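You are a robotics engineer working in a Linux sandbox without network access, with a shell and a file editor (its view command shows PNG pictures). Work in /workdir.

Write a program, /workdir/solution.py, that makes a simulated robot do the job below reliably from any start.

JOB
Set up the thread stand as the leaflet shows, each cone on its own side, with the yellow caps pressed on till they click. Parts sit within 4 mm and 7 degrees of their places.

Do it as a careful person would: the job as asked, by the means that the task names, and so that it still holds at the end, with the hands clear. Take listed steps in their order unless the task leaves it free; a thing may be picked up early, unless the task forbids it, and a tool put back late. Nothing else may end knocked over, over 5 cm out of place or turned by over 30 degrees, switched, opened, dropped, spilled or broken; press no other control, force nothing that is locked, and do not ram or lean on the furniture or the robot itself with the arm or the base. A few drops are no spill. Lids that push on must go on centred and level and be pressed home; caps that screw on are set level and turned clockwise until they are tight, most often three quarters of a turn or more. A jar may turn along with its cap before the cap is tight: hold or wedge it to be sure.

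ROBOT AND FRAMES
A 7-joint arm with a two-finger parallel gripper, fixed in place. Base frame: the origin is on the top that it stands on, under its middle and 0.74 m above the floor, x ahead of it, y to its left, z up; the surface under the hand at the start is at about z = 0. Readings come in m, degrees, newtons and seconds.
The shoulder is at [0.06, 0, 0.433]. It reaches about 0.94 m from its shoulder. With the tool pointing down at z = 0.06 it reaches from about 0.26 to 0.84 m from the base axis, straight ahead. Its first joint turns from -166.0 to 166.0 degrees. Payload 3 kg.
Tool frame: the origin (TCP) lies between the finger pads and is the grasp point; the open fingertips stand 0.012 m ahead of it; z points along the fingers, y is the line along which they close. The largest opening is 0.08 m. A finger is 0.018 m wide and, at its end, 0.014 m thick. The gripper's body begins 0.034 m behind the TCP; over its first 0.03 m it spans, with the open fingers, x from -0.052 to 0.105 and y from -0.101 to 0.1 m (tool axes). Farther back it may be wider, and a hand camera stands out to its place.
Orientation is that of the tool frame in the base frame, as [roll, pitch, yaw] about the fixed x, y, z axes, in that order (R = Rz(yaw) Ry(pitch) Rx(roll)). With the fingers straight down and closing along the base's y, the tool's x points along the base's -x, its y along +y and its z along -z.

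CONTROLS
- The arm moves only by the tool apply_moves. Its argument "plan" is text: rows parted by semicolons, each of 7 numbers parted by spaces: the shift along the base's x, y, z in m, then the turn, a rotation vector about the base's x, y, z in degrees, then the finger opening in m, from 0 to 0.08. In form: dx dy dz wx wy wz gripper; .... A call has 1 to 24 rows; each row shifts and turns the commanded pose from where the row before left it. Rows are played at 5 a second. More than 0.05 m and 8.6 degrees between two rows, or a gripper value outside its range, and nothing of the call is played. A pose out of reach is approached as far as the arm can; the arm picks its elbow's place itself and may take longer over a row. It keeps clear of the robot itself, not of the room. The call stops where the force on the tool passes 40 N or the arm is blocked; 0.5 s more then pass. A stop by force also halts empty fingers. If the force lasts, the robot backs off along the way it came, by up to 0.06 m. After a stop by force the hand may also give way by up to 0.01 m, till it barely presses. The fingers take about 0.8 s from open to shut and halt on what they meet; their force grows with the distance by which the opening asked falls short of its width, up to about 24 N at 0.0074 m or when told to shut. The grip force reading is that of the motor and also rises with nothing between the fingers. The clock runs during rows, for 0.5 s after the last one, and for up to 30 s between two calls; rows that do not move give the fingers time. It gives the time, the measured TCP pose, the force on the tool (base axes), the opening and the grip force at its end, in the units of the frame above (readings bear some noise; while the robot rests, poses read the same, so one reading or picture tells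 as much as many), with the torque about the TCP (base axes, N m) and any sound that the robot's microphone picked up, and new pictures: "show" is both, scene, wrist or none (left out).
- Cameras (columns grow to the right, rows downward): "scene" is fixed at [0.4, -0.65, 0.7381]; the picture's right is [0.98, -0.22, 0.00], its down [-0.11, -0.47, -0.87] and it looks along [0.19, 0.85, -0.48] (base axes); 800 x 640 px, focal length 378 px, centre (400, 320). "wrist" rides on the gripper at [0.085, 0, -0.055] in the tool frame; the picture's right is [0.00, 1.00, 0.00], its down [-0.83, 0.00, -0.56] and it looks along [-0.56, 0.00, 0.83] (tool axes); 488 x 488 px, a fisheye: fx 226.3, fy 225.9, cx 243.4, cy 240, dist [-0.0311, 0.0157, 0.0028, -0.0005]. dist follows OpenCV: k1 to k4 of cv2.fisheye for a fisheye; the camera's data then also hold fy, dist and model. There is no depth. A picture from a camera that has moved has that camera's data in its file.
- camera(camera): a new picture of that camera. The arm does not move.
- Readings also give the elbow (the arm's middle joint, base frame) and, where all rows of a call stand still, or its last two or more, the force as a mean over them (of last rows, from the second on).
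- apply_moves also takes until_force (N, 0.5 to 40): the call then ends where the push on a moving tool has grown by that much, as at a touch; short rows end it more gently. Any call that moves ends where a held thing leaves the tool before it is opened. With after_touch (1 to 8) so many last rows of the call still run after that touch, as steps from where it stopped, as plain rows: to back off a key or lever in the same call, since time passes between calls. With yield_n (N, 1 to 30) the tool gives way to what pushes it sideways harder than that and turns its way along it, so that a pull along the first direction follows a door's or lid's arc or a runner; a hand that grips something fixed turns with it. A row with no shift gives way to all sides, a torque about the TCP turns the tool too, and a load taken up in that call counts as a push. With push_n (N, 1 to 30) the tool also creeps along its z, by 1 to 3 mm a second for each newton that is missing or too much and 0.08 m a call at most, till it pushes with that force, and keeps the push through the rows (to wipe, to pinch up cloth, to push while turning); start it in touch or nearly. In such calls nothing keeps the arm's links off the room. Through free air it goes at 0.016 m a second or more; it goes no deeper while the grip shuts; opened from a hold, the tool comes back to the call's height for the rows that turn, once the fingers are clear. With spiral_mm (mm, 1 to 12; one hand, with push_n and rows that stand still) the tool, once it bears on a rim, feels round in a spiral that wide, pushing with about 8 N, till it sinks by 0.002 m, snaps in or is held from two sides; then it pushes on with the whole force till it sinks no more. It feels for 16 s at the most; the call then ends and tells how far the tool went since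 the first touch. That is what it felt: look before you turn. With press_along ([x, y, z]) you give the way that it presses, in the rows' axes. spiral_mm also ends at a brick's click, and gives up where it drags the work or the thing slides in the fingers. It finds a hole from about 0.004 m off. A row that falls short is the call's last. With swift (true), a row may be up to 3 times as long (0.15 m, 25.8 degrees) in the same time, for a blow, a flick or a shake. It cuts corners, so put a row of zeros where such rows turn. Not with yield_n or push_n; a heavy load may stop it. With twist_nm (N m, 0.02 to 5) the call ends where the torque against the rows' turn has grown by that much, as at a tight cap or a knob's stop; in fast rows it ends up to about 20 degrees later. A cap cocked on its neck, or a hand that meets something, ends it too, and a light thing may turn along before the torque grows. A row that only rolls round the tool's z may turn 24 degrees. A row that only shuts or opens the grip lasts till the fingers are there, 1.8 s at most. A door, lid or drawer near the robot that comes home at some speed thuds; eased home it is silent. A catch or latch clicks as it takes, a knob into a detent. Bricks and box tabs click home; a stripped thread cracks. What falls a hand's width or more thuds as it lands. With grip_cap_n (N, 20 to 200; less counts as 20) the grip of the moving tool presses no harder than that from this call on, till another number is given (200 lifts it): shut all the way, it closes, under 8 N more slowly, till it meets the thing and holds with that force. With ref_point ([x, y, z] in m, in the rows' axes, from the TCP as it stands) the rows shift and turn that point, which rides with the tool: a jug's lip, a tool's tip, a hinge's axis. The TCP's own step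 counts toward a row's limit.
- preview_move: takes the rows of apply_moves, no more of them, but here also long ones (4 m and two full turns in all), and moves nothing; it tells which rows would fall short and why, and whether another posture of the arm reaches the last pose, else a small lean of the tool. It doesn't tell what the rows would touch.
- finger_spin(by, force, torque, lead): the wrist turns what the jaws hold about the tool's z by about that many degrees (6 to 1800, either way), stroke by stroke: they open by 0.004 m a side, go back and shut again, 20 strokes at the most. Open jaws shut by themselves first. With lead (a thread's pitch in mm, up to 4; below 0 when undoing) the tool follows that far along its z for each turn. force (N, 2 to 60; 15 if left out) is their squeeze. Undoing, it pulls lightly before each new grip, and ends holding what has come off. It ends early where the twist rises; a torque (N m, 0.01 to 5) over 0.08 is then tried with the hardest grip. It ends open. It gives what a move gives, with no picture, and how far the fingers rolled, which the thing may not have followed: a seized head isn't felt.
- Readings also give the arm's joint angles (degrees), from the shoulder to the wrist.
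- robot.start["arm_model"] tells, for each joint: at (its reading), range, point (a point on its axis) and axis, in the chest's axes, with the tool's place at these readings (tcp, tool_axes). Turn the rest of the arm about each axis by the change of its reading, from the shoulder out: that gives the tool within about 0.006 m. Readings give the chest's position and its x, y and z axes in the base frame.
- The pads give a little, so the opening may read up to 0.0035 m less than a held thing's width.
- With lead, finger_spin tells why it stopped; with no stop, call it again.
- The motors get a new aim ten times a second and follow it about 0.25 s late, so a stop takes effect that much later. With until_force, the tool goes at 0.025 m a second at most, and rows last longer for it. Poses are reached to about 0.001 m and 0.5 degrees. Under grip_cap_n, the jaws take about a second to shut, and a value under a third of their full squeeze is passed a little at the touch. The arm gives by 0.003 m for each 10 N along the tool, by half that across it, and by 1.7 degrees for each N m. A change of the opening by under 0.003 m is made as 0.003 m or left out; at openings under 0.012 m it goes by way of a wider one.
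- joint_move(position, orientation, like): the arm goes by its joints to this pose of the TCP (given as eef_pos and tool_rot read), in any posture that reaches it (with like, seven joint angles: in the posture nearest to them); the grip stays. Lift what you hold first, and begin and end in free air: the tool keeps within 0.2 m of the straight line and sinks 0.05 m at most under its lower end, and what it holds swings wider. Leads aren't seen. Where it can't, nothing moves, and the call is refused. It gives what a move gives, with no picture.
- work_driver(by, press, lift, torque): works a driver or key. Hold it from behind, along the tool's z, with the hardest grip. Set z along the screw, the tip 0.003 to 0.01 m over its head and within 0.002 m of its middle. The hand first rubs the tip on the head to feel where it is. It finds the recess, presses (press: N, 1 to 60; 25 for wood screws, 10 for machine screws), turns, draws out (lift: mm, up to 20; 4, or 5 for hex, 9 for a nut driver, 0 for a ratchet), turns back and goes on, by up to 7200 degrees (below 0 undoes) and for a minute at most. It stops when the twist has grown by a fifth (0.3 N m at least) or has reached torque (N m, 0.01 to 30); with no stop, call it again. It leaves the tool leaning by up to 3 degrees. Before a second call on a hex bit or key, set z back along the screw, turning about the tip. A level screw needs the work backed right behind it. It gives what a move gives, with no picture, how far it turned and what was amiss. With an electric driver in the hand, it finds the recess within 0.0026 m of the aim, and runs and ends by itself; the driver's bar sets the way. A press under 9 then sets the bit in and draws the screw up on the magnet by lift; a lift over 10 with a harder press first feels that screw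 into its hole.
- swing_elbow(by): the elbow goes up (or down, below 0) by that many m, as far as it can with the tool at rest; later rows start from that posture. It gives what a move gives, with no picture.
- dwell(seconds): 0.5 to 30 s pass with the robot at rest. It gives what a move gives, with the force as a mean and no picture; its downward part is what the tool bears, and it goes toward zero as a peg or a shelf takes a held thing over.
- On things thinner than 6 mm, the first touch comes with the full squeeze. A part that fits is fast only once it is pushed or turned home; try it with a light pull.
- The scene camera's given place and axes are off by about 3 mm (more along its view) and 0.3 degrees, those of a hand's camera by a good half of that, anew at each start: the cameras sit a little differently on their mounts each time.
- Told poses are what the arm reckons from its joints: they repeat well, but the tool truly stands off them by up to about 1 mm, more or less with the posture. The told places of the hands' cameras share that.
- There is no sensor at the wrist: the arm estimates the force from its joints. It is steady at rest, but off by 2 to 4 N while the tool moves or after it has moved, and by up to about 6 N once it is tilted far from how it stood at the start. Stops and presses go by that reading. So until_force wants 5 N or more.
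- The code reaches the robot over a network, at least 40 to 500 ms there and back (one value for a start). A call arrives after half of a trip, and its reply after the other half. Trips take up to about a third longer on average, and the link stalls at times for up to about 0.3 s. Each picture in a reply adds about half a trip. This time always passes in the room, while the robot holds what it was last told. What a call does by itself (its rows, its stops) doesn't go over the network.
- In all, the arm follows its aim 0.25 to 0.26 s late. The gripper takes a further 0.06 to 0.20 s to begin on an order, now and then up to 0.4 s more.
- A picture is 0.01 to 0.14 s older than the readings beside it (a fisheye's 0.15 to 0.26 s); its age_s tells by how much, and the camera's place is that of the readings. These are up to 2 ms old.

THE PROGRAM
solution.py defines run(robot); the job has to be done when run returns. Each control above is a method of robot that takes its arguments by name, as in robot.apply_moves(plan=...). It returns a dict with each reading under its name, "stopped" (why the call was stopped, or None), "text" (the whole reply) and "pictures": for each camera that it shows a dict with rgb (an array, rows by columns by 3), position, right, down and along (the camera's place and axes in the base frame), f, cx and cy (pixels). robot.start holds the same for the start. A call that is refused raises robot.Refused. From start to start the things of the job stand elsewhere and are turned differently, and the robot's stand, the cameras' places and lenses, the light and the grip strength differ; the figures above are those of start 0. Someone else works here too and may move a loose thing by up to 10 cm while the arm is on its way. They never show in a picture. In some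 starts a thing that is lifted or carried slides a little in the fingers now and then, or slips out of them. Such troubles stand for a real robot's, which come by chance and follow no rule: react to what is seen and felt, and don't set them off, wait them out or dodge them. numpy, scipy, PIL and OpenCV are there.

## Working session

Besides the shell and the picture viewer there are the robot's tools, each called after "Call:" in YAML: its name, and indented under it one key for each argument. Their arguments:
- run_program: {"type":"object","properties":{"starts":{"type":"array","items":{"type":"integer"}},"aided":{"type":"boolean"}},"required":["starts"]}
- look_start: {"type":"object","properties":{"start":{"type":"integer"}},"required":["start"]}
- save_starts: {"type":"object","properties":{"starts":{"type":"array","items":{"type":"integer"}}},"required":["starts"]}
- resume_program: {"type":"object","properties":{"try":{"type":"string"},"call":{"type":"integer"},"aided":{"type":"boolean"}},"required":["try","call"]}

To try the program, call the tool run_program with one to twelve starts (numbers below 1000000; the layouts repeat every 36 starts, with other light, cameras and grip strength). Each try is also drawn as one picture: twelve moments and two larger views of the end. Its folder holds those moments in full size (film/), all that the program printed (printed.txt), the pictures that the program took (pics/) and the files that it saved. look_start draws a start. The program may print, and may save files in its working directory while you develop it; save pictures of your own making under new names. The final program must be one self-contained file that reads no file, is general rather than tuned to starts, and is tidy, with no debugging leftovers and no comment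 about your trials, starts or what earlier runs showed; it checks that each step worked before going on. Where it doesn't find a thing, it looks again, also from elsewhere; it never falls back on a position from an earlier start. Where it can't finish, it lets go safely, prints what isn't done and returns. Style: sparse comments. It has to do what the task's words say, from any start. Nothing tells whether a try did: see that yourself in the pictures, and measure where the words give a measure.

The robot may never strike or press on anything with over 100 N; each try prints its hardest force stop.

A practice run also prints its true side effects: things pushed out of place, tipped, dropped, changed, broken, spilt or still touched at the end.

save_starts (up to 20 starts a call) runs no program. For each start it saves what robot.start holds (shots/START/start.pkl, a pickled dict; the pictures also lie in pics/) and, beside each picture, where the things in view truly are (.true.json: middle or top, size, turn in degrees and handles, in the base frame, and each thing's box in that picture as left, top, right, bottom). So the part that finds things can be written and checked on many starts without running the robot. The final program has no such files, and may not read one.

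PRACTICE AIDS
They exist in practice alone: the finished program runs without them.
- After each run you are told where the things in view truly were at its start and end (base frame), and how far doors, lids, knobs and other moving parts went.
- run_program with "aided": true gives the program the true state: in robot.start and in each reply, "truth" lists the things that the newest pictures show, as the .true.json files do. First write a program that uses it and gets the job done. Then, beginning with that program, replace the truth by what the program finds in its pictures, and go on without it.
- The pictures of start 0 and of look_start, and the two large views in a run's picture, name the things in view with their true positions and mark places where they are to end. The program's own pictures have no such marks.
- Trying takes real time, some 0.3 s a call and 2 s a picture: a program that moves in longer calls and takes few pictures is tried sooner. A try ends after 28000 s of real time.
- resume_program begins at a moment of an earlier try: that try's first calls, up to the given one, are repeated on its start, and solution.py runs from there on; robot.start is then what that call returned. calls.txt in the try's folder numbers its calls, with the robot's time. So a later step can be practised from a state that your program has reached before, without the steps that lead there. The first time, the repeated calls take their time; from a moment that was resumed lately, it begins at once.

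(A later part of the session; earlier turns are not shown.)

```bash
cd /workdir; cat src/a_arm.py src/b_shapes.py
```

```text
from collections import namedtuple

import cv2
import numpy as np
from scipy.spatial.transform import Rotation

MM = 0.001
EX, EY, UP = np.eye(3)
DOWN = np.diag([-1.0, 1.0, -1.0])


# ---------------------------------------------------------------- geometry

def rot(axis, degrees):
    """Rotation matrices about axis 0, 1 or 2."""
    a = np.radians(degrees)
    m = np.zeros(np.shape(a) + (3, 3))
    i, j = (axis + 1) % 3, (axis + 2) % 3
    m[..., axis, axis] = 1
    m[..., i, i] = m[..., j, j] = np.cos(a)
    m[..., j, i] = np.sin(a)
    m[..., i, j] = -np.sin(a)
    return m


def turn(vector):
    return Rotation.from_rotvec(vector).as_matrix()


def turn_between(start, end):
    return Rotation.from_matrix(end @ np.swapaxes(start, -1, -2)).as_rotvec()


def norm(v):
    return np.linalg.norm(v, axis=-1)


def unit(v):
    return v / (norm(v)[..., None] + 1e-12)


def heading(v):
    return np.degrees(np.arctan2(v[..., 1], v[..., 0]))


def wrap(angle, period=360.0):
    return (angle + period / 2) % period - period / 2


def grid(*axes):
    return np.stack(np.meshgrid(*axes, indexing="ij"), -1).reshape(-1, len(axes))


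def span(low, high, step):
    return np.linspace(low, high, int(np.ceil(abs(high - low) / step - 1e-9)) + 1)


# ---------------------------------------------------------------- the arm's model

SHOULDER = np.array([0.06, 0.0, 0.433])
LIMITS = np.array([[-164, 164], [-99, 99], [-164, 164], [29, 174], [-164, 164], [-33, 179], [-209, 119.0]])
JOINT_AXES = (2, 1, 2, 1, 2, 1, 2)
LINKS = {2: [0.0825, 0, 0.316], 3: [-0.0825, 0, 0.384], 5: [-0.088, 0, 0.207]}
HAND_BOXES = MM * np.array([
    [[-24, -103, -65], [24, 103, -35]], [[-31, -106, -108], [31, 106, -65]],
    [[-54, -18, -90], [-30, 18, -47]], [[72, -15, -90], [114, 15, -52]],
    [[28, -7, -105], [80, 7, -72]], [[-50, -85, -175], [50, 85, -108]]])
FINGER_BOXES = MM * np.array([[[-10, 0, -12], [10, 17, 12]], [[-11, 3, -36], [11, 28, -12]]])
STAND = np.concatenate([
    grid(span(-0.2, 0.145, 0.015), [-0.13, 0.215], [0.08, 0.1]),
    grid([0.145], span(-0.13, 0.215, 0.012), [0.08, 0.1]),
    grid(span(-0.1, 0.13, 0.03), span(-0.11, 0.2, 0.03), [0.1]),
    grid([-0.14], [0.15, 0.19], span(0.1, 1.0, 0.04))])


def forward(q):
    """TCP, tool axes, and each joint's point and frame, for postures q in degrees."""
    frame = np.broadcast_to(np.eye(3), q.shape[:-1] + (3, 3))
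    at = np.broadcast_to(SHOULDER, q.shape[:-1] + (3,))
    points, frames = [], []
    for i, axis in enumerate(JOINT_AXES):
        frame = frame @ rot(axis, q[..., i])
        points.append(at)
        frames.append(frame)
        if i in LINKS:
            at = at + frame @ LINKS[i]
    return at, frame, np.stack(points, -2), np.stack(frames, -3)


def inverse(p, R, seeds, rounds=30):
    """Postures near the seeds that reach the poses, and which of them do."""
    q = np.array(seeds, float)
    for left in range(rounds, -1, -1):
        at, frame, points, frames = forward(q)
        error = np.concatenate([p - at, 0.3 * turn_between(frame, R)], -1)
        if not left or norm(error).max() < 1e-4:
            break
        axes = np.stack([frames[:, i, :, a] for i, a in enumerate(JOINT_AXES)], 1)
        J = np.concatenate([np.cross(axes, at[:, None] - points), 0.3 * axes], -1)
        room = np.minimum(q - LIMITS[:, 0], LIMITS[:, 1] - q)
        weighted = J * np.clip(room / 25, 0.05, 1)[..., None]
        damping = (1e-5 + 0.03 * norm(error))[:, None, None] * np.eye(6)
        step = weighted @ np.linalg.solve(np.swapaxes(J, 1, 2) @ weighted + damping, error[..., None])
        q = np.clip(q + np.degrees(step[..., 0]), LIMITS[:, 0], LIMITS[:, 1])
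    return q, norm(error) < 4e-4


def seed_postures(p, R, swivel):
    """Rough postures for the poses, the elbow swung sideways by swivel degrees."""
    wrist = p - 0.207 * R[:, :, 2] - SHOULDER
    wrist[:, :2] -= 0.06 * unit(wrist[:, :2])
    reach = np.clip(norm(wrist), 0.22, 0.7)
    bend = 26.8 + np.degrees(np.arccos((reach ** 2 - 0.2609) / 0.2565))
    local = np.array(LINKS[2]) + rot(1, bend) @ LINKS[3]
    pitch = np.degrees(np.arccos(unit(wrist)[:, 2]) - np.arctan2(local[:, 0], local[:, 2]))
    upper = turn(unit(wrist) * np.radians(swivel)) @ rot(2, heading(wrist)) @ rot(1, pitch)
    side = np.where(pitch < 0, -1.0, 1.0) if swivel == 0 else np.ones(len(p))
    q1 = heading(upper[:, :, 2] * side[:, None])
    side = np.where(abs(wrap(q1 - heading(wrist))) > 100, -side, side)
    q1 = heading(upper[:, :, 2] * side[:, None])
    q2 = side * np.degrees(np.arccos(np.clip(upper[:, 2, 2], -1, 1)))
    q3 = heading((np.swapaxes(rot(2, q1) @ rot(1, q2), 1, 2) @ upper)[:, :, 0])
    hand = np.swapaxes(upper @ rot(1, bend), 1, 2) @ R
    q5 = heading(hand[:, :, 2])
    q5 = np.where((abs(q5) > 100) & (hand[:, 2, 2] > 0.85), wrap(q5 + 180), q5)
    hand = np.swapaxes(rot(2, q5), 1, 2) @ hand
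    q6 = np.degrees(np.arctan2(hand[:, 0, 2], hand[:, 2, 2]))
    q7 = wrap(heading((np.swapaxes(rot(1, q6), 1, 2) @ hand)[:, :, 0]) + 45) - 45
    return np.clip(np.stack([q1, q2, q3, bend, q5, q6, q7], 1), LIMITS[:, 0] + 5, LIMITS[:, 1] - 5)


def hand_boxes(opening):
    finger = FINGER_BOXES + [0, opening / 2, 0]
    other = finger * [1, -1, 1]
    other[:, :, 1] = other[:, ::-1, 1]
    return np.concatenate([HAND_BOXES, finger, other])


def box_corners(boxes):
    return np.concatenate([grid(*box.T) for box in boxes])


def hand_clearance(p, R, boxes, points, table=0.0):
    """Least distance from boxes in the tool frame to the points and the table, for each pose."""
    gap = (p[:, 2] - table + (R[:, 2] @ box_corners(boxes).T).min(1)).astype(np.float32)
    near = (points > p.min(0) - 0.22).all(1) & (points < p.max(0) + 0.22).all(1)
    if near.any():
        local = ((points[near] - p[:, None]) @ R).astype(np.float32).transpose(2, 0, 1).copy()
        for low, high in boxes.astype(np.float32):
            d = [np.maximum(low[i] - local[i], local[i] - high[i]) for i in range(3)]
            outside = np.sqrt(sum(np.maximum(v, 0) ** 2 for v in d))
            inside = np.minimum(np.maximum(np.maximum(d[0], d[1]), d[2]), 0)
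            gap = np.minimum(gap, (outside + inside).min(1))
    return gap


def arm_clearance(q, points):
    """Least distances of the arm's links to the points, and of the hand and wrist to the arm itself."""
    p, R, at, frames = forward(q)
    elbow, wrist, side, forearm = at[:, 3], at[:, 4], frames[:, 4, :, 1], frames[:, 4, :, 2]
    balls = [(p - 0.17 * R[:, :, 2], 0.05), (p - 0.24 * R[:, :, 2], 0.05), (wrist, 0.058),
             (wrist + 0.075 * side, 0.055), (wrist - 0.1 * forearm + 0.075 * side, 0.045),
             (wrist - 0.2 * forearm + 0.03 * side, 0.06), (wrist - 0.3 * forearm, 0.068), (elbow, 0.11)]
    centres = np.stack([c for c, _ in balls], 1)
    radii = np.array([r for _, r in balls])
    flat = centres.reshape(-1, 3)
    high = points[points[:, 2] > flat[:, 2].min() - 0.15]
    squares = (flat ** 2).sum(1)[:, None] + (high ** 2).sum(1) - 2 * flat @ high.T
    room = np.sqrt(np.maximum(squares.min(1, initial=1.0), 0)).reshape(len(q), -1)
    room = (np.minimum(room, centres[:, :, 2]) - radii).min(1)

    corners = p[:, None] + box_corners(HAND_BOXES) @ np.swapaxes(R, 1, 2)
    probes = np.concatenate([centres[:, :5], corners, p[:, None]], 1)
    sizes = np.concatenate([radii[:5], np.zeros(corners.shape[1]), [0.02]])
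    own = np.full(len(q), 1.0)
    across = frames[:, 1, :, 1] * 0.07
    for a, b, radius in ((SHOULDER - 0.3 * UP + 0 * p, SHOULDER + 0 * p, 0.075),
                         (SHOULDER - across, SHOULDER + across, 0.065),
                         (SHOULDER + 0 * p, SHOULDER + 0.2 * frames[:, 1, :, 2], 0.065)):
        d = (b - a)[:, None]
        t = np.clip(((probes - a[:, None]) * d).sum(-1) / (d ** 2).sum(-1), 0, 1)
        own = np.minimum(own, (norm(probes - a[:, None] - t[..., None] * d) - sizes).min(1) - radius)
    return room, own


def posture_cost(q, points):
    room, own = arm_clearance(q, points)
    slack = np.minimum(q - LIMITS[:, 0], LIMITS[:, 1] - q)
    cost = (np.maximum(1 - slack / 18, 0) ** 2).sum(1) * 3
    cost += 4 * np.maximum(1 - room / 0.04, 0) ** 2 + 4 * np.maximum(1 - own / 0.04, 0) ** 2
    cost += 0.5 * (q[:, 4] / 90) ** 2 + 0.3 * (q[:, 2] / 90) ** 2 + 0.1 * ((q[:, 6] + 45) / 150) ** 2
    return np.where((room < 0.005) | (own < 0.005), np.inf, cost)


# ---------------------------------------------------------------- the things' shapes (mm; origin under the middle)

COLOURS = ("table", "red", "blue", "yellow", "green", "tan", "white", "dark", "grey", "hole", "card", "steel", "hand")
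TABLE, RED, BLUE, YELLOW, GREEN, TAN, WHITE, DARK, GREY, HOLE, CARD, STEEL, HAND = range(len(COLOURS))


def disc(radius, n=32):
    a = np.arange(n) * 2 * np.pi / n
    return radius * 2 / (1 + np.cos(np.pi / n)) * np.stack([np.cos(a), np.sin(a)], 1)


def rectangle(width, depth, corner=0.0):
    signs = np.array([[1, 1], [-1, 1], [-1, -1], [1, -1.0]])
    if not corner:
        return signs * [width / 2, depth / 2]
    a = np.radians(90 * np.arange(4)[:, None] + np.linspace(0, 90, 6))
    arcs = corner * np.stack([np.cos(a), np.sin(a)], -1)
    return (arcs + (signs * [width / 2 - corner, depth / 2 - corner])[:, None]).reshape(-1, 2)


class Solid:
    """A convex prism or frustum, with points along its edges."""

    def __init__(self, colour, outline, z0, z1, taper=1.0, at=(0, 0, 0), R=np.eye(3), mark=False, step=4.0):
        self.colour, self.mark = colour, mark
        at = np.append(at, 0)[:3]
        low, high = (MM * (np.column_stack([outline * k, np.full(len(outline), z)]) @ R.T + at)
                     for k, z in ((1, z0), (taper, z1)))
        sides = unit(np.cross(np.roll(low, -1, 0) - low, high - low))
        axis = R[:, 2]
        self.normals = np.vstack([sides, axis, -axis])
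        self.offsets = (self.normals * np.vstack([low, high[0], low[0]])).sum(1)
        self.corners = np.vstack([low, high])
        self.centre = self.corners.mean(0)
        self.radius = norm(self.corners - self.centre).max()
        edges = []
        for i, side in enumerate(sides):
            j = (i + 1) % len(sides)
            edges.append((high[i], high[j], side, axis))
            if not mark:
                edges += [(low[i], low[j], side, -axis), (low[j], high[j], side, sides[j])]
        rows = []
        for a, b, n1, n2 in edges:
            count = max(1, int(round(norm(b - a) / (step * MM))))
            rows += [np.r_[a + (b - a) * (k + 0.5) / count, unit(b - a), n1, n2, norm(b - a) / count]
                     for k in range(count)]
        self.edges = np.array(rows)

    def entry(self, origin, rays, shrink=0.0):
        """How far each ray goes before it enters, infinite for a miss."""
        slope = rays @ self.normals.T
        slope[abs(slope) < 1e-9] = 1e-9
        t = (self.offsets - shrink - self.normals @ origin) / slope
        near = np.where(slope < 0, t, 0).max(1)
        return np.where(near < np.where(slope > 0, t, np.inf).min(1), near, np.inf)


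class Shape:
    def __init__(self, solids, symmetry, extra=None):
        self.solids, self.symmetry = solids, symmetry
        self.colour = solids[0].colour
        self.edges = np.vstack([s.edges for s in solids])
        self.owner = np.concatenate([np.full(len(s.edges), i) for i, s in enumerate(solids)])
        self.corners = np.vstack([s.corners for s in solids])
        self.box = np.array([self.corners.min(0), self.corners.max(0)])
        self.centre = self.box.mean(0)
        self.radius = norm(self.corners - self.centre).max()
        self.height = self.corners[:, 2].max()
        self.core = np.vstack([0.6 * s.edges[:, :3] + 0.4 * s.centre for s in solids if not s.mark])
        points = np.vstack([self.corners, self.edges[:, :3]] + ([] if extra is None else [extra]))
        self.points = points[np.unique(np.floor(points / 0.008), axis=0, return_index=True)[1]]


def mark(colour, outline, z, at=(0, 0), R=np.eye(3)):
    return Solid(colour, outline, z - 0.5, z + 0.05, at=at, R=R, mark=True, step=2.5)


def cone_shape(colour):
    return Shape([Solid(colour, disc(26), 3, 74, 0.75), Solid(colour, disc(25), 0, 3, 1.04),
                  Solid(colour, disc(19.5), 74, 76, 0.95), Solid(TAN, disc(11.3), 76, 80),
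                  mark(HOLE, disc(6.8, 16), 80), mark(HOLE, disc(13), 0, R=rot(0, 180))], 0)


def guide_shape():
    solids = [Solid(GREEN, rectangle(19.5, 19.5), 0, 17, step=2.5), mark(HOLE, rectangle(8.6, 8.6), 17)]
    for side in (-1, 1):
        eye = np.array([55.0 * side, -56.0])
        solids += [Solid(GREEN, rectangle(62, 7), 0, 6, at=0.52 * eye, R=rot(2, heading(eye))),
                   Solid(WHITE, disc(8, 16), 0, 6, at=eye)]
    return Shape(solids, 360)


def tray_shape(colour, extra=()):
    solids = [Solid(colour, rectangle(220, 240, 10), 0, 4, step=10)]
    for angle, reach, length in ((0, 120, 204), (90, 110, 224), (180, 120, 204), (270, 110, 224)):
        R = rot(2, angle)
        solids.append(Solid(colour, rectangle(length, 3), 4, 14, at=R @ [0, reach - 1.5, 0], R=R, step=8))
    return Shape(solids + list(extra), 360 if extra else 180)


ROUND_SOCKETS = np.array([[-55.0, -18, 28], [55, -18, 28]])
SQUARE_SOCKET = np.array([0.0, 38, 36])
ROUND_SLEEVES = np.array([[-70.0, 70, 28], [0, 70, 28]])
SQUARE_SLEEVE = np.array([70.0, 70, 28])
LEAFLET_LEAN = rot(0, 60)
SHAPES = {
    "spindle": Shape([Solid(STEEL, disc(6, 20), 0, 113), Solid(STEEL, disc(4, 12), 113, 124, step=2.5),
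                      Solid(STEEL, disc(4, 12), 124, 125, 0.78)], 0),
    "holder": Shape([Solid(WHITE, disc(28), 1, 10), Solid(WHITE, disc(27), 0, 1, 28 / 27),
                     Solid(WHITE, disc(12.5, 24), 10, 28, 0.73),
                     mark(HOLE, disc(6.5, 16), 28), mark(HOLE, disc(6.5, 16), 0, R=rot(0, 180))], 0),
    "red cone": cone_shape(RED),
    "blue cone": cone_shape(BLUE),
    "cap": Shape([Solid(YELLOW, disc(12.9), 1.4, 13.8), Solid(YELLOW, disc(12.9), 13.8, 15.8),
                  Solid(YELLOW, disc(12.9), 15.8, 17, 0.55), Solid(YELLOW, disc(11.4), 0, 1.4, 12.9 / 11.4),
                  mark(HOLE, disc(4.5, 12), 0, R=rot(0, 180))], 0),
    "mast": Shape([Solid(STEEL, rectangle(12, 12), 0, 155), Solid(STEEL, rectangle(8, 8), 155, 173, step=2)], 90),
    "guide": guide_shape(),
    "foot": Shape(
        [Solid(DARK, rectangle(199.5, 120, 19), 1, 8.5, step=6)]
        + [Solid(DARK, disc(15, 24), 9.5, s[2], at=s[:2]) for s in ROUND_SOCKETS]
        + [mark(HOLE, disc(6.5, 20), s[2], s[:2]) for s in ROUND_SOCKETS]
        + [Solid(DARK, rectangle(25, 25), 9.5, 36, at=SQUARE_SOCKET[:2]),
           mark(HOLE, rectangle(12.6, 12.6), 36, SQUARE_SOCKET[:2])], 360),
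    "spindle tray": tray_shape(TAN, [Solid(TAN, disc(11, 20), 4, 28, at=s[:2]) for s in ROUND_SLEEVES]
                               + [Solid(TAN, rectangle(22, 22), 4, 28, at=SQUARE_SLEEVE[:2])]),
    "cone tray": tray_shape(GREY),
    "leaflet": Shape([Solid(CARD, rectangle(420, 300), -2, 0, at=(0, -20, 134), R=LEAFLET_LEAN, step=12),
                      Solid(CARD, rectangle(420, 190), 0, 2, at=(0, 1), step=20)], 360,
                     MM * (grid(span(-210, 210, 18), span(-148, 148, 18), [0]) @ LEAFLET_LEAN.T + [0, -20, 134])),
}


class Thing:
    """A shape at a pose. It rests on base; if it sits in a socket, it can lean about the height pivot."""

    def __init__(self, kind, p, R, pivot=None):
        self.kind, self.shape = kind, SHAPES[kind]
        self.p, self.R = np.array(p, float), np.array(R, float)
        self.base, self.pivot, self.fitted = None, pivot, False

    def at(self, local):
        return self.p + np.asarray(local) @ self.R.T

    def copy(self):
        return Thing(self.kind, self.p, self.R, self.pivot)

    def out_of(self, p, R):
        """The thing, given in the frame at p and R, in the base frame."""
        return Thing(self.kind, p + R @ self.p, R @ self.R)

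    def within(self, p, R):
        return Thing(self.kind, (self.p - p) @ R, R.T @ self.R)

    @property
    def middle(self):
        return self.at(self.shape.centre)

    @property
    def top(self):
        return self.at(self.shape.height * UP)

    @property
    def lowest(self):
        return self.at(self.shape.corners)[:, 2].min()

    @property
    def big(self):
        return self.shape.radius > 0.1

    @property
    def lean(self):
        return np.degrees(np.arccos(np.clip(self.R[2, 2], -1, 1)))

    def contains(self, points):
        local = (points - self.p) @ self.R
        return np.any([(local @ s.normals.T < s.offsets).all(1) for s in self.shape.solids], 0)

    def trace(self, origin, rays, shrink=0.0):
        """Distance to the first hit along each ray, and the colour there."""
        depth, colour = np.full(len(rays), np.inf), np.zeros(len(rays), int)
        origin, rays = (origin - self.p) @ self.R, rays @ self.R
        for solid in [self.shape] + self.shape.solids:
            to = solid.centre - origin
            near = np.nonzero(to @ to - np.maximum(rays @ to, 0) ** 2 < solid.radius ** 2)[0]
            if solid is self.shape:
                if not len(near):
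                    break
            elif len(near):
                t = solid.entry(origin, rays[near], shrink)
                first = t < depth[near]
                depth[near[first]], colour[near[first]] = t[first], solid.colour
        return depth, colour
```

```bash
cd /workdir; cat src/c_vision.py src/d_motion.py
```

```text
# ---------------------------------------------------------------- pictures

INF = 9.0
# Bounds on log(R/G), log(B/G) and log brightness against the table top, and their softness.
COLOUR_BOUNDS = {
    TABLE: ((-0.08, 0.055), (-0.08, 0.055), (-INF, INF), 0.03),
    RED: ((0.62, INF), (-0.3, INF), (-INF, INF), 0.2),
    BLUE: ((-INF, 0.05), (0.33, INF), (-INF, INF), 0.15),
    YELLOW: ((0.0, 0.65), (-INF, -0.48), (-0.9, INF), 0.15),
    GREEN: ((-INF, -0.11), (-INF, -0.05), (-INF, INF), 0.08),
    TAN: ((0.15, 0.7), (-0.7, -0.07), (-0.7, INF), 0.06),
    WHITE: ((0.06, 0.2), (-0.04, 0.14), (0.0, INF), 0.05),
    DARK: ((0.05, 0.2), (0.035, 0.2), (-1.5, 0.05), 0.04),
    GREY: ((0.05, 0.19), (0.045, 0.2), (-0.3, 0.7), 0.04),
    HOLE: ((-INF, INF), (-INF, INF), (-INF, -0.7), 0.3),
    CARD: ((0.07, 0.24), (-0.1, 0.09), (0.05, INF), 0.05),
    STEEL: ((0.03, 0.25), (-0.04, 0.25), (-0.2, INF), 0.05),
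}
TABLE_AGAINST_HAND = np.exp([-0.144, 0, -0.066])


def sample(image, uv):
    flat = uv.reshape(-1, 2).astype(np.float32)
    count = len(flat)
    flat = np.pad(flat, ((0, 256 - count % 256), (0, 0))).reshape(-1, 256, 2)
    values = cv2.remap(image, flat, None, cv2.INTER_LINEAR, borderMode=cv2.BORDER_REPLICATE)
    return values.reshape((-1,) + image.shape[2:])[:count].reshape(uv.shape[:-1] + image.shape[2:])


def table_colour(rgb, guess):
    """The table top's colour in a wrist picture; it serves as the white balance."""
    if guess is None:
        guess = np.median(rgb[420:470, 190:300].reshape(-1, 3), 0) * TABLE_AGAINST_HAND
        guess *= 110 / guess[1]
    pixels = rgb[10:300:2, 60:430:2].reshape(-1, 3)
    pixels = pixels[(pixels[:, 1] > 25) & (pixels[:, 1] < 200)]
    for reach in (0.07, 0.05, 0.04):
        ratio = np.log((pixels + 8) / (guess + 8))
        alike = norm(ratio[:, [0, 2]] - ratio[:, 1:2]) < reach
        if alike.sum() > 1200:
            guess = np.median(pixels[alike], 0)
    return guess


class Mount:
    """The wrist camera's place and axes in the tool frame as told, and their error."""

    def __init__(self, picture, p, R):
        u, _, v = np.linalg.svd(np.array([picture["right"], picture["down"], picture["along"]], float))
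        self.place, self.axes, self.error = (np.array(picture["position"]) - p) @ R, u @ v @ R, np.zeros(6)


class View:
    """A wrist picture with its camera's model."""

    def __init__(self, picture, p, R, opening, mount, balance):
        self.tool_p, self.tool_R, self.mount = p, R, mount
        self.f = np.array([picture["f"], picture["fy"]])
        self.c = np.array([picture["cx"], picture["cy"]])
        self.k = np.append(np.array(picture["dist"])[::-1], 1)
        self.rgb = cv2.GaussianBlur(picture["rgb"].astype(np.float32), (0, 0), 0.6)
        self.balance = table_colour(self.rgb, balance)
        ratio = np.log((self.rgb + 8) / (self.balance + 8).astype(np.float32))
        self.features = ratio[..., 0] - ratio[..., 1], ratio[..., 2] - ratio[..., 1], ratio[..., 1]
        self.members, self.tensor = {}, None
        self.hand = Thing("cap", p, R)
        self.hand.shape = Shape([Solid(HAND, rectangle(*(b - a)[:2]), a[2], b[2], at=(a + b)[:2] / 2, step=500)
                                 for a, b in hand_boxes(opening)[[0, 1, 6, 7, 8, 9]] / MM], 360)
        self.carried = []

    @property
    def origin(self):
        return self.tool_p + self.tool_R @ (self.mount.place + self.mount.error[:3])

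    @property
    def axes(self):
        return self.mount.axes @ (self.tool_R @ turn(self.mount.error[3:])).T

    def project(self, points):
        q = (points - self.origin) @ self.axes.T
        r = np.hypot(q[..., 0], q[..., 1]) + 1e-12
        angle = np.minimum(np.arctan2(r, q[..., 2]), 1.5)
        return q[..., :2] * (angle * np.polyval(self.k, angle ** 2) / r)[..., None] * self.f + self.c

    def rays(self, uv):
        m = (uv - self.c) / self.f
        r = norm(m) + 1e-12
        angle = r
        for _ in range(5):
            angle = r / np.polyval(self.k, angle ** 2)
        return np.concatenate([m * (np.sin(angle) / r)[..., None], np.cos(angle)[..., None]], -1) @ self.axes

    def on_level(self, uv, z):
        rays = self.rays(uv)
        return self.origin + rays * ((z - self.origin[2]) / np.minimum(rays[..., 2], -1e-3))[..., None]

    def shows(self, uv):
        return (norm(uv - self.c) < 240) & (uv.min(-1) > 4) & (uv[..., 0] < self.rgb.shape[1] - 5)

    def member(self, colour):
        """How well each pixel fits a colour, from 0 to 1."""
        if colour not in self.members:
            *bounds, soft = COLOUR_BOUNDS[colour]
            self.members[colour] = np.prod([
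                np.clip(np.minimum(f - low, high - f) / width + 0.5, 0, 1)
                for f, (low, high), width in zip(self.features, bounds, (soft, soft, 0.3))], 0)
            if colour == STEEL:
                ratio = np.log((self.rgb + 8) / (cv2.medianBlur(self.rgb.astype(np.uint8), 41) + 8.0))
                self.members[colour] *= (ratio.mean(2) > 0.22) | (ratio[..., 2] - ratio[..., 0] > 0.2)
        return self.members[colour]

    def edginess(self, uv, normal):
        """How clearly an edge runs through the pixels, across the normals."""
        if self.tensor is None:
            gx, gy = (cv2.Sobel(self.rgb, -1, i, 1 - i) / 8 for i in (1, 0))
            tensor = np.stack([(gx * gx).sum(2), (gx * gy).sum(2), (gy * gy).sum(2)], -1)
            self.tensor = cv2.GaussianBlur(tensor, (0, 0), 0.9)
        xx, xy, yy = np.moveaxis(sample(self.tensor, uv), -1, 0)
        across = xx * normal[..., 0] ** 2 + 2 * xy * normal[..., 0] * normal[..., 1] + yy * normal[..., 1] ** 2
        return np.maximum(across - 3 * (xx + yy - across), 0) / (xx + yy + 25)


class Outline:
    """The edges of a thing that a view should show, given what else is there."""

    def __init__(self, thing, view, others):
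        edges, solids, owner = thing.shape.edges, thing.shape.solids, thing.shape.owner
        to_eye = (view.origin - thing.p) @ thing.R - edges[:, :3]
        n1, n2 = edges[:, 6:9], edges[:, 9:12]
        front1, front2 = (n1 * to_eye).sum(1) > 0, (n2 * to_eye).sum(1) > 0
        is_mark = np.array([s.mark for s in solids])[owner]
        rim = np.where(is_mark, front2, front1 != front2)
        index = np.nonzero(rim | (front1 & front2 & ((n1 * n2).sum(1) < 0.7)))[0]
        total = edges[index, 12].sum()
        index = index[view.shows(view.project(thing.at(edges[index, :3])))]
        rays = unit(-to_eye[index]) @ thing.R.T
        distance = norm(to_eye[index])
        seen = thing.trace(view.origin, rays, 0.3 * MM)[0] > distance
        others = [t for t in others if t is not thing] + [view.hand] + view.carried
        for other in others:
            seen &= other.trace(view.origin, rays, (0.8 if other.kind in FLOORS else -1.2) * MM)[0] > distance
        index, rays, distance = index[seen], rays[seen], distance[seen]

        self.view, self.index, self.local = view, index, edges[index, :3]
        # Steel that lies flat mirrors the ceiling; steel that stands has no colour of its own.
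        self.tinted = thing.shape.colour != STEEL or thing.lean > 55
        self.share = edges[index, 12].sum() / max(total, 1e-9)
        points, along = thing.at(self.local), edges[index, 3:6] @ thing.R.T
        outward = unit(np.cross(along, rays))
        facing = np.where(is_mark[index, None], n1[index], n1[index] + n2[index]) @ thing.R.T
        outward *= np.where((outward * facing).sum(1) < 0, -1, 1)[:, None]
        uv = view.project(points)
        tangent = view.project(points + along * MM) - uv
        self.normal = unit(tangent)[:, ::-1] * [1, -1]
        self.normal *= np.where((self.normal * (view.project(points + outward * MM) - uv)).sum(1) < 0, -1, 1)[:, None]

        past = unit(points + outward * (1.5 * distance / view.f[0])[:, None] - view.origin)
        depth, beyond = np.full(len(index), np.inf), np.full(len(index), TABLE)
        for other in [thing] + others:
            d, colour = other.trace(view.origin, past)
            beyond, depth = np.where(d < depth, colour, beyond), np.minimum(d, depth)
        self.colour = np.array([s.colour for s in solids], int)[owner[index]]
        self.rim = rim[index] & (beyond != self.colour)
        self.weight = np.minimum(norm(tangent) * edges[index, 12] / MM / 2, 1.5) * np.where(self.rim, 1, 0.4)

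    def contrast(self, uv, gap):
        """How well the colours on both sides of the edges fit; uv has the edges on its first axis."""
        normal = self.normal.reshape((len(uv),) + (1,) * (uv.ndim - 2) + (2,))
        inside, outside = np.ones(uv.shape[:-1]), np.zeros(uv.shape[:-1])
        for colour in np.unique(self.colour) if self.tinted else []:
            mine = self.colour == colour
            inside[mine] = sample(self.view.member(colour), uv[mine] - gap * normal[mine])
            mine &= self.rim
            outside[mine] = sample(self.view.member(colour), uv[mine] + gap * normal[mine])
        return inside, outside

    def candidates(self, thing, reach):
        """Offsets along the normals at which the picture has edges, and their strengths."""
        uv = self.view.project(thing.at(self.local))
        steps = np.arange(-reach - 1, reach + 1.1, 0.5)
        line = uv[:, None] + steps[:, None] * self.normal[:, None]
        side = (self.normal[:, ::-1] * [0.7, -0.7])[:, None]
        profile = (sample(self.view.rgb, line + side) + sample(self.view.rgb, line - side)) / 2
        slope = norm(profile[:, 2:] - profile[:, :-2])
        before, here, after = slope[:, :-2], slope[:, 1:-1], slope[:, 2:]
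        offsets = steps[2:-2] + 0.25 * (before - after) / np.minimum(before + after - 2 * here, -1e-6)
        floor = 3 + 0.03 * profile[:, 2:-2].mean(-1)
        inside, outside = self.contrast(line[:, 2:-2], 1.5)
        strength = here ** 2 / (here ** 2 + floor ** 2) * (0.2 + 0.8 * inside) * (1 - 0.8 * outside)
        strength *= np.sqrt(here / (cv2.dilate(here, np.ones((1, 11))) + 1e-6))
        peak = (here >= before) & (here > after)
        return uv, np.where(peak, offsets, 0), strength * peak


# ---------------------------------------------------------------- fitting shapes to pictures

def spread(x=0.0, y=0.0, z=0.0, rx=0.0, ry=0.0, rz=0.0):
    """How far a pose may be off, in mm and degrees."""
    return np.r_[np.array([x, y, z]) * MM, np.radians([rx, ry, rz])]


def edge_terms(thing, view, others, reach, axes, pivot):
    """Edge candidates around a thing's outline, and how the outline moves with the thing and with the camera."""
    outline = Outline(thing, view, others)
    if not len(outline.index):
        return None
    uv, offsets, strengths = outline.candidates(thing, np.ceil(reach * 1.5))
    points = thing.at(outline.local)
    g = np.stack([((view.project(points + 1e-4 * e) - uv) * outline.normal).sum(1) for e in np.eye(3)], 1) / 1e-4
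    of_thing = np.column_stack([g @ axes, np.cross(points - pivot, g) @ axes, outline.rim])
    of_camera = -np.column_stack([g @ view.tool_R, np.cross(points - view.origin, g) @ view.tool_R])
    return of_thing, of_camera, offsets, strengths, outline.weight


def robust_step(J, offsets, strengths, weights, reach, spent):
    """The step, in standard deviations, that best lays the outlines on the candidates."""
    step = np.zeros(J.shape[1])
    for width in np.r_[np.geomspace(reach, 0.7, 7), 0.7, 0.7]:
        odds = strengths * np.exp(-0.5 * ((offsets - (J @ step)[:, None]) / width) ** 2)
        mass = odds.sum(1)
        target = (odds * offsets).sum(1) / (mass + 1e-9)
        w = weights * mass / (mass + 0.3) / max(width, 1.0) ** 2
        step = np.linalg.solve(J.T @ (J * w[:, None]) + np.eye(len(step)), J.T @ (w * target) - spent)
    return step


def nudge(thing, step, axes, pivot):
    swing = turn(axes @ step[3:6])
    thing.p, thing.R = pivot + swing @ (thing.p - pivot) + axes @ step[:3], swing @ thing.R


def fit(thing, views, others, sigma, reach=4.0, axes=np.eye(3), pivot=None, rounds=2):
    """Move the thing till its edges lie on those of the pictures."""
    pivot = thing.p if pivot is None else pivot
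    scale, spent = np.r_[sigma, 0.4], np.zeros(7)
    for _ in range(rounds):
        terms = [t for t in (edge_terms(thing, view, others, reach, axes, pivot) for view in views) if t]
        if not terms:
            return
        J, _, *edges = map(np.concatenate, zip(*terms))
        step = robust_step(J * scale, *edges, reach, spent)
        spent[:6] += step[:6]
        nudge(thing, step * scale, axes, pivot)
        pivot = pivot + axes @ (step * scale)[:3]
        reach = max(reach / 2, 1.5)


def calibrate(mount, sightings, others):
    """Fit the camera's mount along with the places of things, each seen in several views."""
    count = len(sightings)
    scale = np.concatenate([np.r_[spread(5, 5, 0.3, 0, 0, 2 * bool(t.shape.symmetry)), 0.4] for t, _ in sightings]
                           + [spread(2, 2, 2, 0.2, 0.2, 0.2)])
    spent = np.r_[np.zeros(7 * count), mount.error / scale[-6:]]
    for reach in (5, 3, 1.5):
        rows = []
        for i, (thing, views) in enumerate(sightings):
            for terms in filter(None, (edge_terms(thing, v, others, reach, np.eye(3), thing.middle) for v in views)):
                J = np.zeros((len(terms[0]), len(scale)))
                J[:, 7 * i:7 * i + 7], J[:, -6:] = terms[:2]
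                rows.append((J * scale,) + terms[2:])
        step = robust_step(*map(np.concatenate, zip(*rows)), reach, spent)
        spent += step * (np.arange(len(step)) % 7 < 6)
        step *= scale
        for i, (thing, _) in enumerate(sightings):
            nudge(thing, step[7 * i:], np.eye(3), thing.middle)
        mount.error += step[-6:]


def agreement(thing, views, others):
    """How well the pictures bear out the thing's pose (0 to 1), what share of it they show, and how many edges."""
    score, weight, share = 0.0, 1e-9, 0.0
    for view in views:
        outline = Outline(thing, view, others)
        if outline.share > 0.1:
            uv, offsets, strengths = outline.candidates(thing, 2)
            edge = (strengths * np.exp(-0.5 * (offsets / 1.1) ** 2)).max(1)
            inside, outside = outline.contrast(uv, 2.0)
            edge = np.sqrt(edge * view.edginess(uv, outline.normal))
            colour = inside * (1 - outside) if outline.tinted else edge
            w = outline.weight * np.where(outline.rim, 1, 0.3)
            score += (w * (edge + colour) / 2).sum()
            weight += w.sum()
            share = max(share, outline.share)
    return score / weight, share, weight


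def sweep(thing, views, others, shifts, blur, along=None):
    """Rough agreement of the thing at each of the shifts; if along is given, by the edges across it."""
    score, weight = np.zeros(len(shifts)), np.full(len(shifts), 1e-9)
    for view in views:
        outline = Outline(thing, view, others)
        w = outline.weight * outline.rim
        if along is not None:
            points = thing.at(outline.local)
            w = w * (unit(view.project(points + MM * along) - view.project(points)) * outline.normal).sum(1) ** 2
        if np.count_nonzero(w) < 8:
            continue
        w = np.cumsum(w)
        keep = np.searchsorted(w, np.linspace(0.01, 0.99, 56) * w[-1])
        outline.colour, outline.rim, outline.normal = outline.colour[keep], outline.rim[keep], outline.normal[keep]
        uv = view.project(thing.at(outline.local[keep])[:, None] + shifts)
        if outline.tinted:
            inside, outside = outline.contrast(uv, max(1.5, 0.7 * blur * view.f[0] / norm(thing.middle - view.origin)))
            value = inside * (1 - outside)
        else:
            value = view.edginess(uv, outline.normal[:, None])
        shown = view.shows(uv) * w[-1]
        score += (value * shown).sum(0)
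        weight += shown.sum(0) + 3 * w[-1]
    return score / weight


def settle(thing, views, others, radius, step, yaws=(0,), keep=1):
    """The best poses of a thing that is slid and turned on its support, with their agreements."""
    offsets = span(-radius, radius, step)
    shifts = grid(offsets, offsets, [0])
    found = []
    for yaw in yaws:
        trial = Thing(thing.kind, thing.p, rot(2, yaw) @ thing.R)
        trial.p += thing.middle - trial.middle
        scores = sweep(trial, views, others, shifts, step)
        trial.p += shifts[scores.argmax()]
        found.append((scores.max(), trial))
    results = []
    for _, trial in sorted(found, key=lambda f: -f[0])[:keep]:
        turns = 0 if trial.shape.symmetry == 0 and abs(trial.R[2, 2]) > 0.99 else 8
        pixels = max(step * v.f[0] / norm(trial.middle - v.origin) for v in views)
        fit(trial, views, others, spread(10, 10, rz=turns), np.clip(pixels, 2.5, 6), pivot=trial.middle, rounds=3)
        results.append((agreement(trial, views, others)[0], trial))
    return sorted(results, key=lambda f: -f[0])


def blobs(kind, view, others):
    """Places and headings of patches of the kind's colour and size that no known thing accounts for."""
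    shape = SHAPES[kind]
    mask = cv2.GaussianBlur(view.member(shape.colour), (0, 0), 1.5 if shape.radius > 0.1 else 0.5) > 0.5
    if shape.colour in (GREEN, CARD, STEEL):
        mask = cv2.morphologyEx(mask.astype(np.uint8), cv2.MORPH_CLOSE, np.ones((3, 3))) > 0
    uv = np.argwhere(mask)[:, ::-1].astype(float)
    points = view.on_level(uv, 0.012 if shape.colour == STEEL else shape.centre[2] + 0.002)
    free = view.shows(uv) & (norm(points - SHOULDER) < 1.15)
    free &= (points[:, 0] > 0.15) | (points[:, 1] > 0.22) | (points[:, 1] < -0.135)
    rays = view.rays(uv)
    alike = (WHITE, STEEL) if shape.colour in (WHITE, STEEL) else (shape.colour,)
    for other in [view.hand] + view.carried + [t for t in others if t.shape.colour in alike + (CARD,)]:
        free &= np.isinf(other.trace(view.origin, rays, -4 * MM)[0])
    mask[mask] = free
    points = points[free]
    labels = cv2.connectedComponents(mask.astype(np.uint8))[1][mask]
    areas = (norm(points - view.origin) / view.f[0]) ** 2 / np.maximum(-rays[free, 2], 0.3)
    extent = np.sort(np.ptp(shape.corners, axis=0))
    expected = 0.0012 if kind == "guide" else extent[1] * extent[2]
    sizes = np.bincount(labels, areas, 1) / expected
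    found = []
    for i in sorted(np.nonzero((sizes > 0.15) & (sizes < 4))[0], key=lambda i: abs(np.log(sizes[i]))):
        patch = points[labels == i]
        place = np.average(patch, 0, areas[labels == i])
        axes = np.linalg.eigh((patch - place).T @ (patch - place))[1]
        _, width, length = np.ptp(patch @ axes, axis=0)
        if shape.colour != STEEL or max(0.4 * shape.height, 3 * width) < length < 1.5 * shape.height:
            found.append((place, heading(axes[:, 2])))
    return found


def amid_table(place, radius, views, others):
    """Whether the table top, or things known to be on it, show all round a place."""
    ring = np.column_stack([place[:2] + disc(radius), np.zeros(32)])
    shown, fitting = 0, 0
    for view in views:
        uv = view.project(ring)
        known = np.any([np.isfinite(t.trace(view.origin, unit(ring - view.origin), -3 * MM)[0])
                        for t in others + [view.hand]], 0)
        shown += view.shows(uv).sum()
        fitting += (view.shows(uv) & (known | (sample(view.member(TABLE), uv) > 0.3))).sum()
    return fitting > 0.7 * shown


# ---------------------------------------------------------------- moving

CAMERA = np.array([0.085, 0.0, -0.055])
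SWIVELS = (0, 30, -30, 60, -60)


class Trouble(Exception):
    """A step went wrong, and the scene needs a new look."""


def tool_axes(yaw, tilt):
    return rot(2, yaw) @ rot(1, tilt) @ DOWN


def way_out(R):
    """The direction in which an empty hand leaves a grasp."""
    return unit(UP - R[..., 2])


def best_postures(p, R, points, near):
    """The best posture for each pose, and its cost."""
    n = len(SWIVELS)
    seeds = np.concatenate([seed_postures(p, R, swivel) for swivel in SWIVELS])
    q, reached = inverse(np.tile(p, (n, 1)), np.tile(R, (n, 1, 1)), seeds)
    cost = np.where(reached, posture_cost(q, points), np.inf) + norm(q - near) / 600
    best = cost.reshape(n, -1).argmin(0) * len(p) + np.arange(len(p))
    return q[best], cost[best]


def rate_strokes(p, R, strokes, gap, boxes, points, near):
    """Costs of straight strokes from poses with the given gaps, and the postures at their far ends."""
    for part in (0.3, 0.6, 1.0):
        gap = np.minimum(gap, hand_clearance(p + part * strokes, R, boxes, points))
    cost, postures = np.full(len(p), np.inf), np.zeros((len(p), 7))
    free = np.nonzero(gap > 0.002)[0]
    if len(free):
        low, low_cost = best_postures(p[free], R[free], points, near)
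        postures[free], reached = inverse(p[free] + strokes[free], R[free], low)
        high_cost = np.where(reached, posture_cost(postures[free], points), np.inf)
        cost[free] = low_cost + high_cost / 2 + 5 * np.maximum(1 - gap[free] / 0.02, 0) ** 2
    return cost, postures


def carrying_clearance(p, R, opening, load, points):
    gap = hand_clearance(p, R, hand_boxes(opening), points)
    if load:
        gap = np.minimum(gap, hand_clearance(p + R @ load.p, R @ load.R, load.shape.box[None], points))
    return gap


def route(start, goal, opening, load, points, margin=0.03):
    """Postures by which the arm and its load get to the goal clear of the points, or None."""
    def gaps(q):
        p, R = forward(q)[:2]
        return np.minimum(carrying_clearance(p, R, opening, load, points), np.minimum(*arm_clearance(q, points)) + 0.01), p

    end_gaps, ends = gaps(np.array([start, goal]))

    def clear(a, b):
        gap, p = gaps(a + span(0, 1, 2 / max(abs(b - a).max(), 2))[:, None] * (b - a))
        aside = norm((p[:, None] - ends) * [1, 1, 0])
        return (gap > np.minimum((np.minimum(end_gaps - 0.004, 0.7 * end_gaps) + 4 * margin * aside).min(1), margin)).all()

    def raised(q):
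        p, R = forward(q)[:2]
        out = (p - SHOULDER) * [1, 1, 0]
        inward = unit(out) * np.clip((0.47 - norm(out)) / 0.2, -1, 1)
        shifts = np.array([rise * (UP + pull * inward) for rise in (0.04, 0.08, 0.14, 0.22, 0.3) for pull in (0, 0.6)])
        found, reached = inverse(p + shifts, np.tile(R, (len(shifts), 1, 1)), np.tile(q, (len(shifts), 1)))
        return [(norm(shift), [via]) for shift, via in zip(shifts[reached], found[reached])]

    if clear(start, goal):
        return [goal]
    ups, downs = ([(0, [])] + [(cost, via) for cost, via in raised(q) if clear(q, via[0])] for q in (start, goal))
    pairs = sorted(((a + b, up, down) for a, up in ups for b, down in downs), key=lambda pair: pair[0])
    for _, up, down in pairs[1:]:
        if clear((up + [start])[0], (down + [goal])[0]):
            return up + down + [goal]
    for _, up, down in pairs[::4]:
        a, b = (up + [start])[0], (down + [goal])[0]
        for _, via in raised((a + b) / 2)[1::2]:
            if clear(a, via[0]) and clear(via[0], b):
                return up + via + down + [goal]
    return route(start, goal, opening, load, points, margin / 2) if margin > 0.01 else None


class Arm:
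    def __init__(self, robot):
        self.robot, self.opening, self.clicks = robot, 0.08, 0
        self.read(robot.start)
        self.aim = self.p, self.R

    def read(self, reply):
        self.p = np.array(reply["eef_pos"], float)
        self.R = Rotation.from_euler("xyz", reply["tool_rot"], degrees=True).as_matrix()
        self.q = np.array(reply["joint angles"], float)
        self.width, self.force = reply["grip_width"], np.array(reply["ft_force"], float)
        self.clicks += any(word in reply.get("text", "") for word in ("snap", "click"))
        self.slipped = "left the tool" in str(reply.get("stopped"))
        dev.reply(reply)  # dev
        return not reply.get("stopped")

    def slide(self, p, R=None, step=0.03, **options):
        """Move the tool straight to a pose; tells whether it got there."""
        R = self.aim[1] if R is None else R
        shift, swing = p - self.aim[0], np.degrees(turn_between(self.aim[1], R))
        rows = int(np.clip(np.ceil(max(norm(shift) / step, norm(swing) / 6)), 1, 24))
        row = " ".join(f"{v:.6f}" for v in np.r_[shift / rows, swing / rows, self.opening])
        arrived = self.read(self.robot.apply_moves(plan="; ".join([row] * rows), **options))
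        self.aim = (p, R) if arrived else (self.p, self.R)
        return arrived

    def shift(self, by, **options):
        return self.slide(self.aim[0] + by, **options)

    def relax(self):
        """Stop pushing."""
        self.slide(self.p)

    def grip(self, opening):
        self.opening = min(opening, 0.08)
        self.shift(np.zeros(3))

    def swing(self, q):
        p, R = forward(q)[:2]
        angles = Rotation.from_matrix(R).as_euler("xyz", degrees=True)
        try:
            arrived = self.read(self.robot.joint_move(position=p.tolist(), orientation=angles.tolist(), like=q.tolist()))
        except self.robot.Refused as refusal:
            raise Trouble(f"the arm refused a move ({refusal})")
        self.aim = (p, R) if arrived else (self.p, self.R)
        return arrived

    def picture(self):
        reply = self.robot.apply_moves(plan=f"0 0 0 0 0 0 {self.opening:.6f}", show="wrist")
        self.read(reply)
        return reply["pictures"]["wrist"]
```

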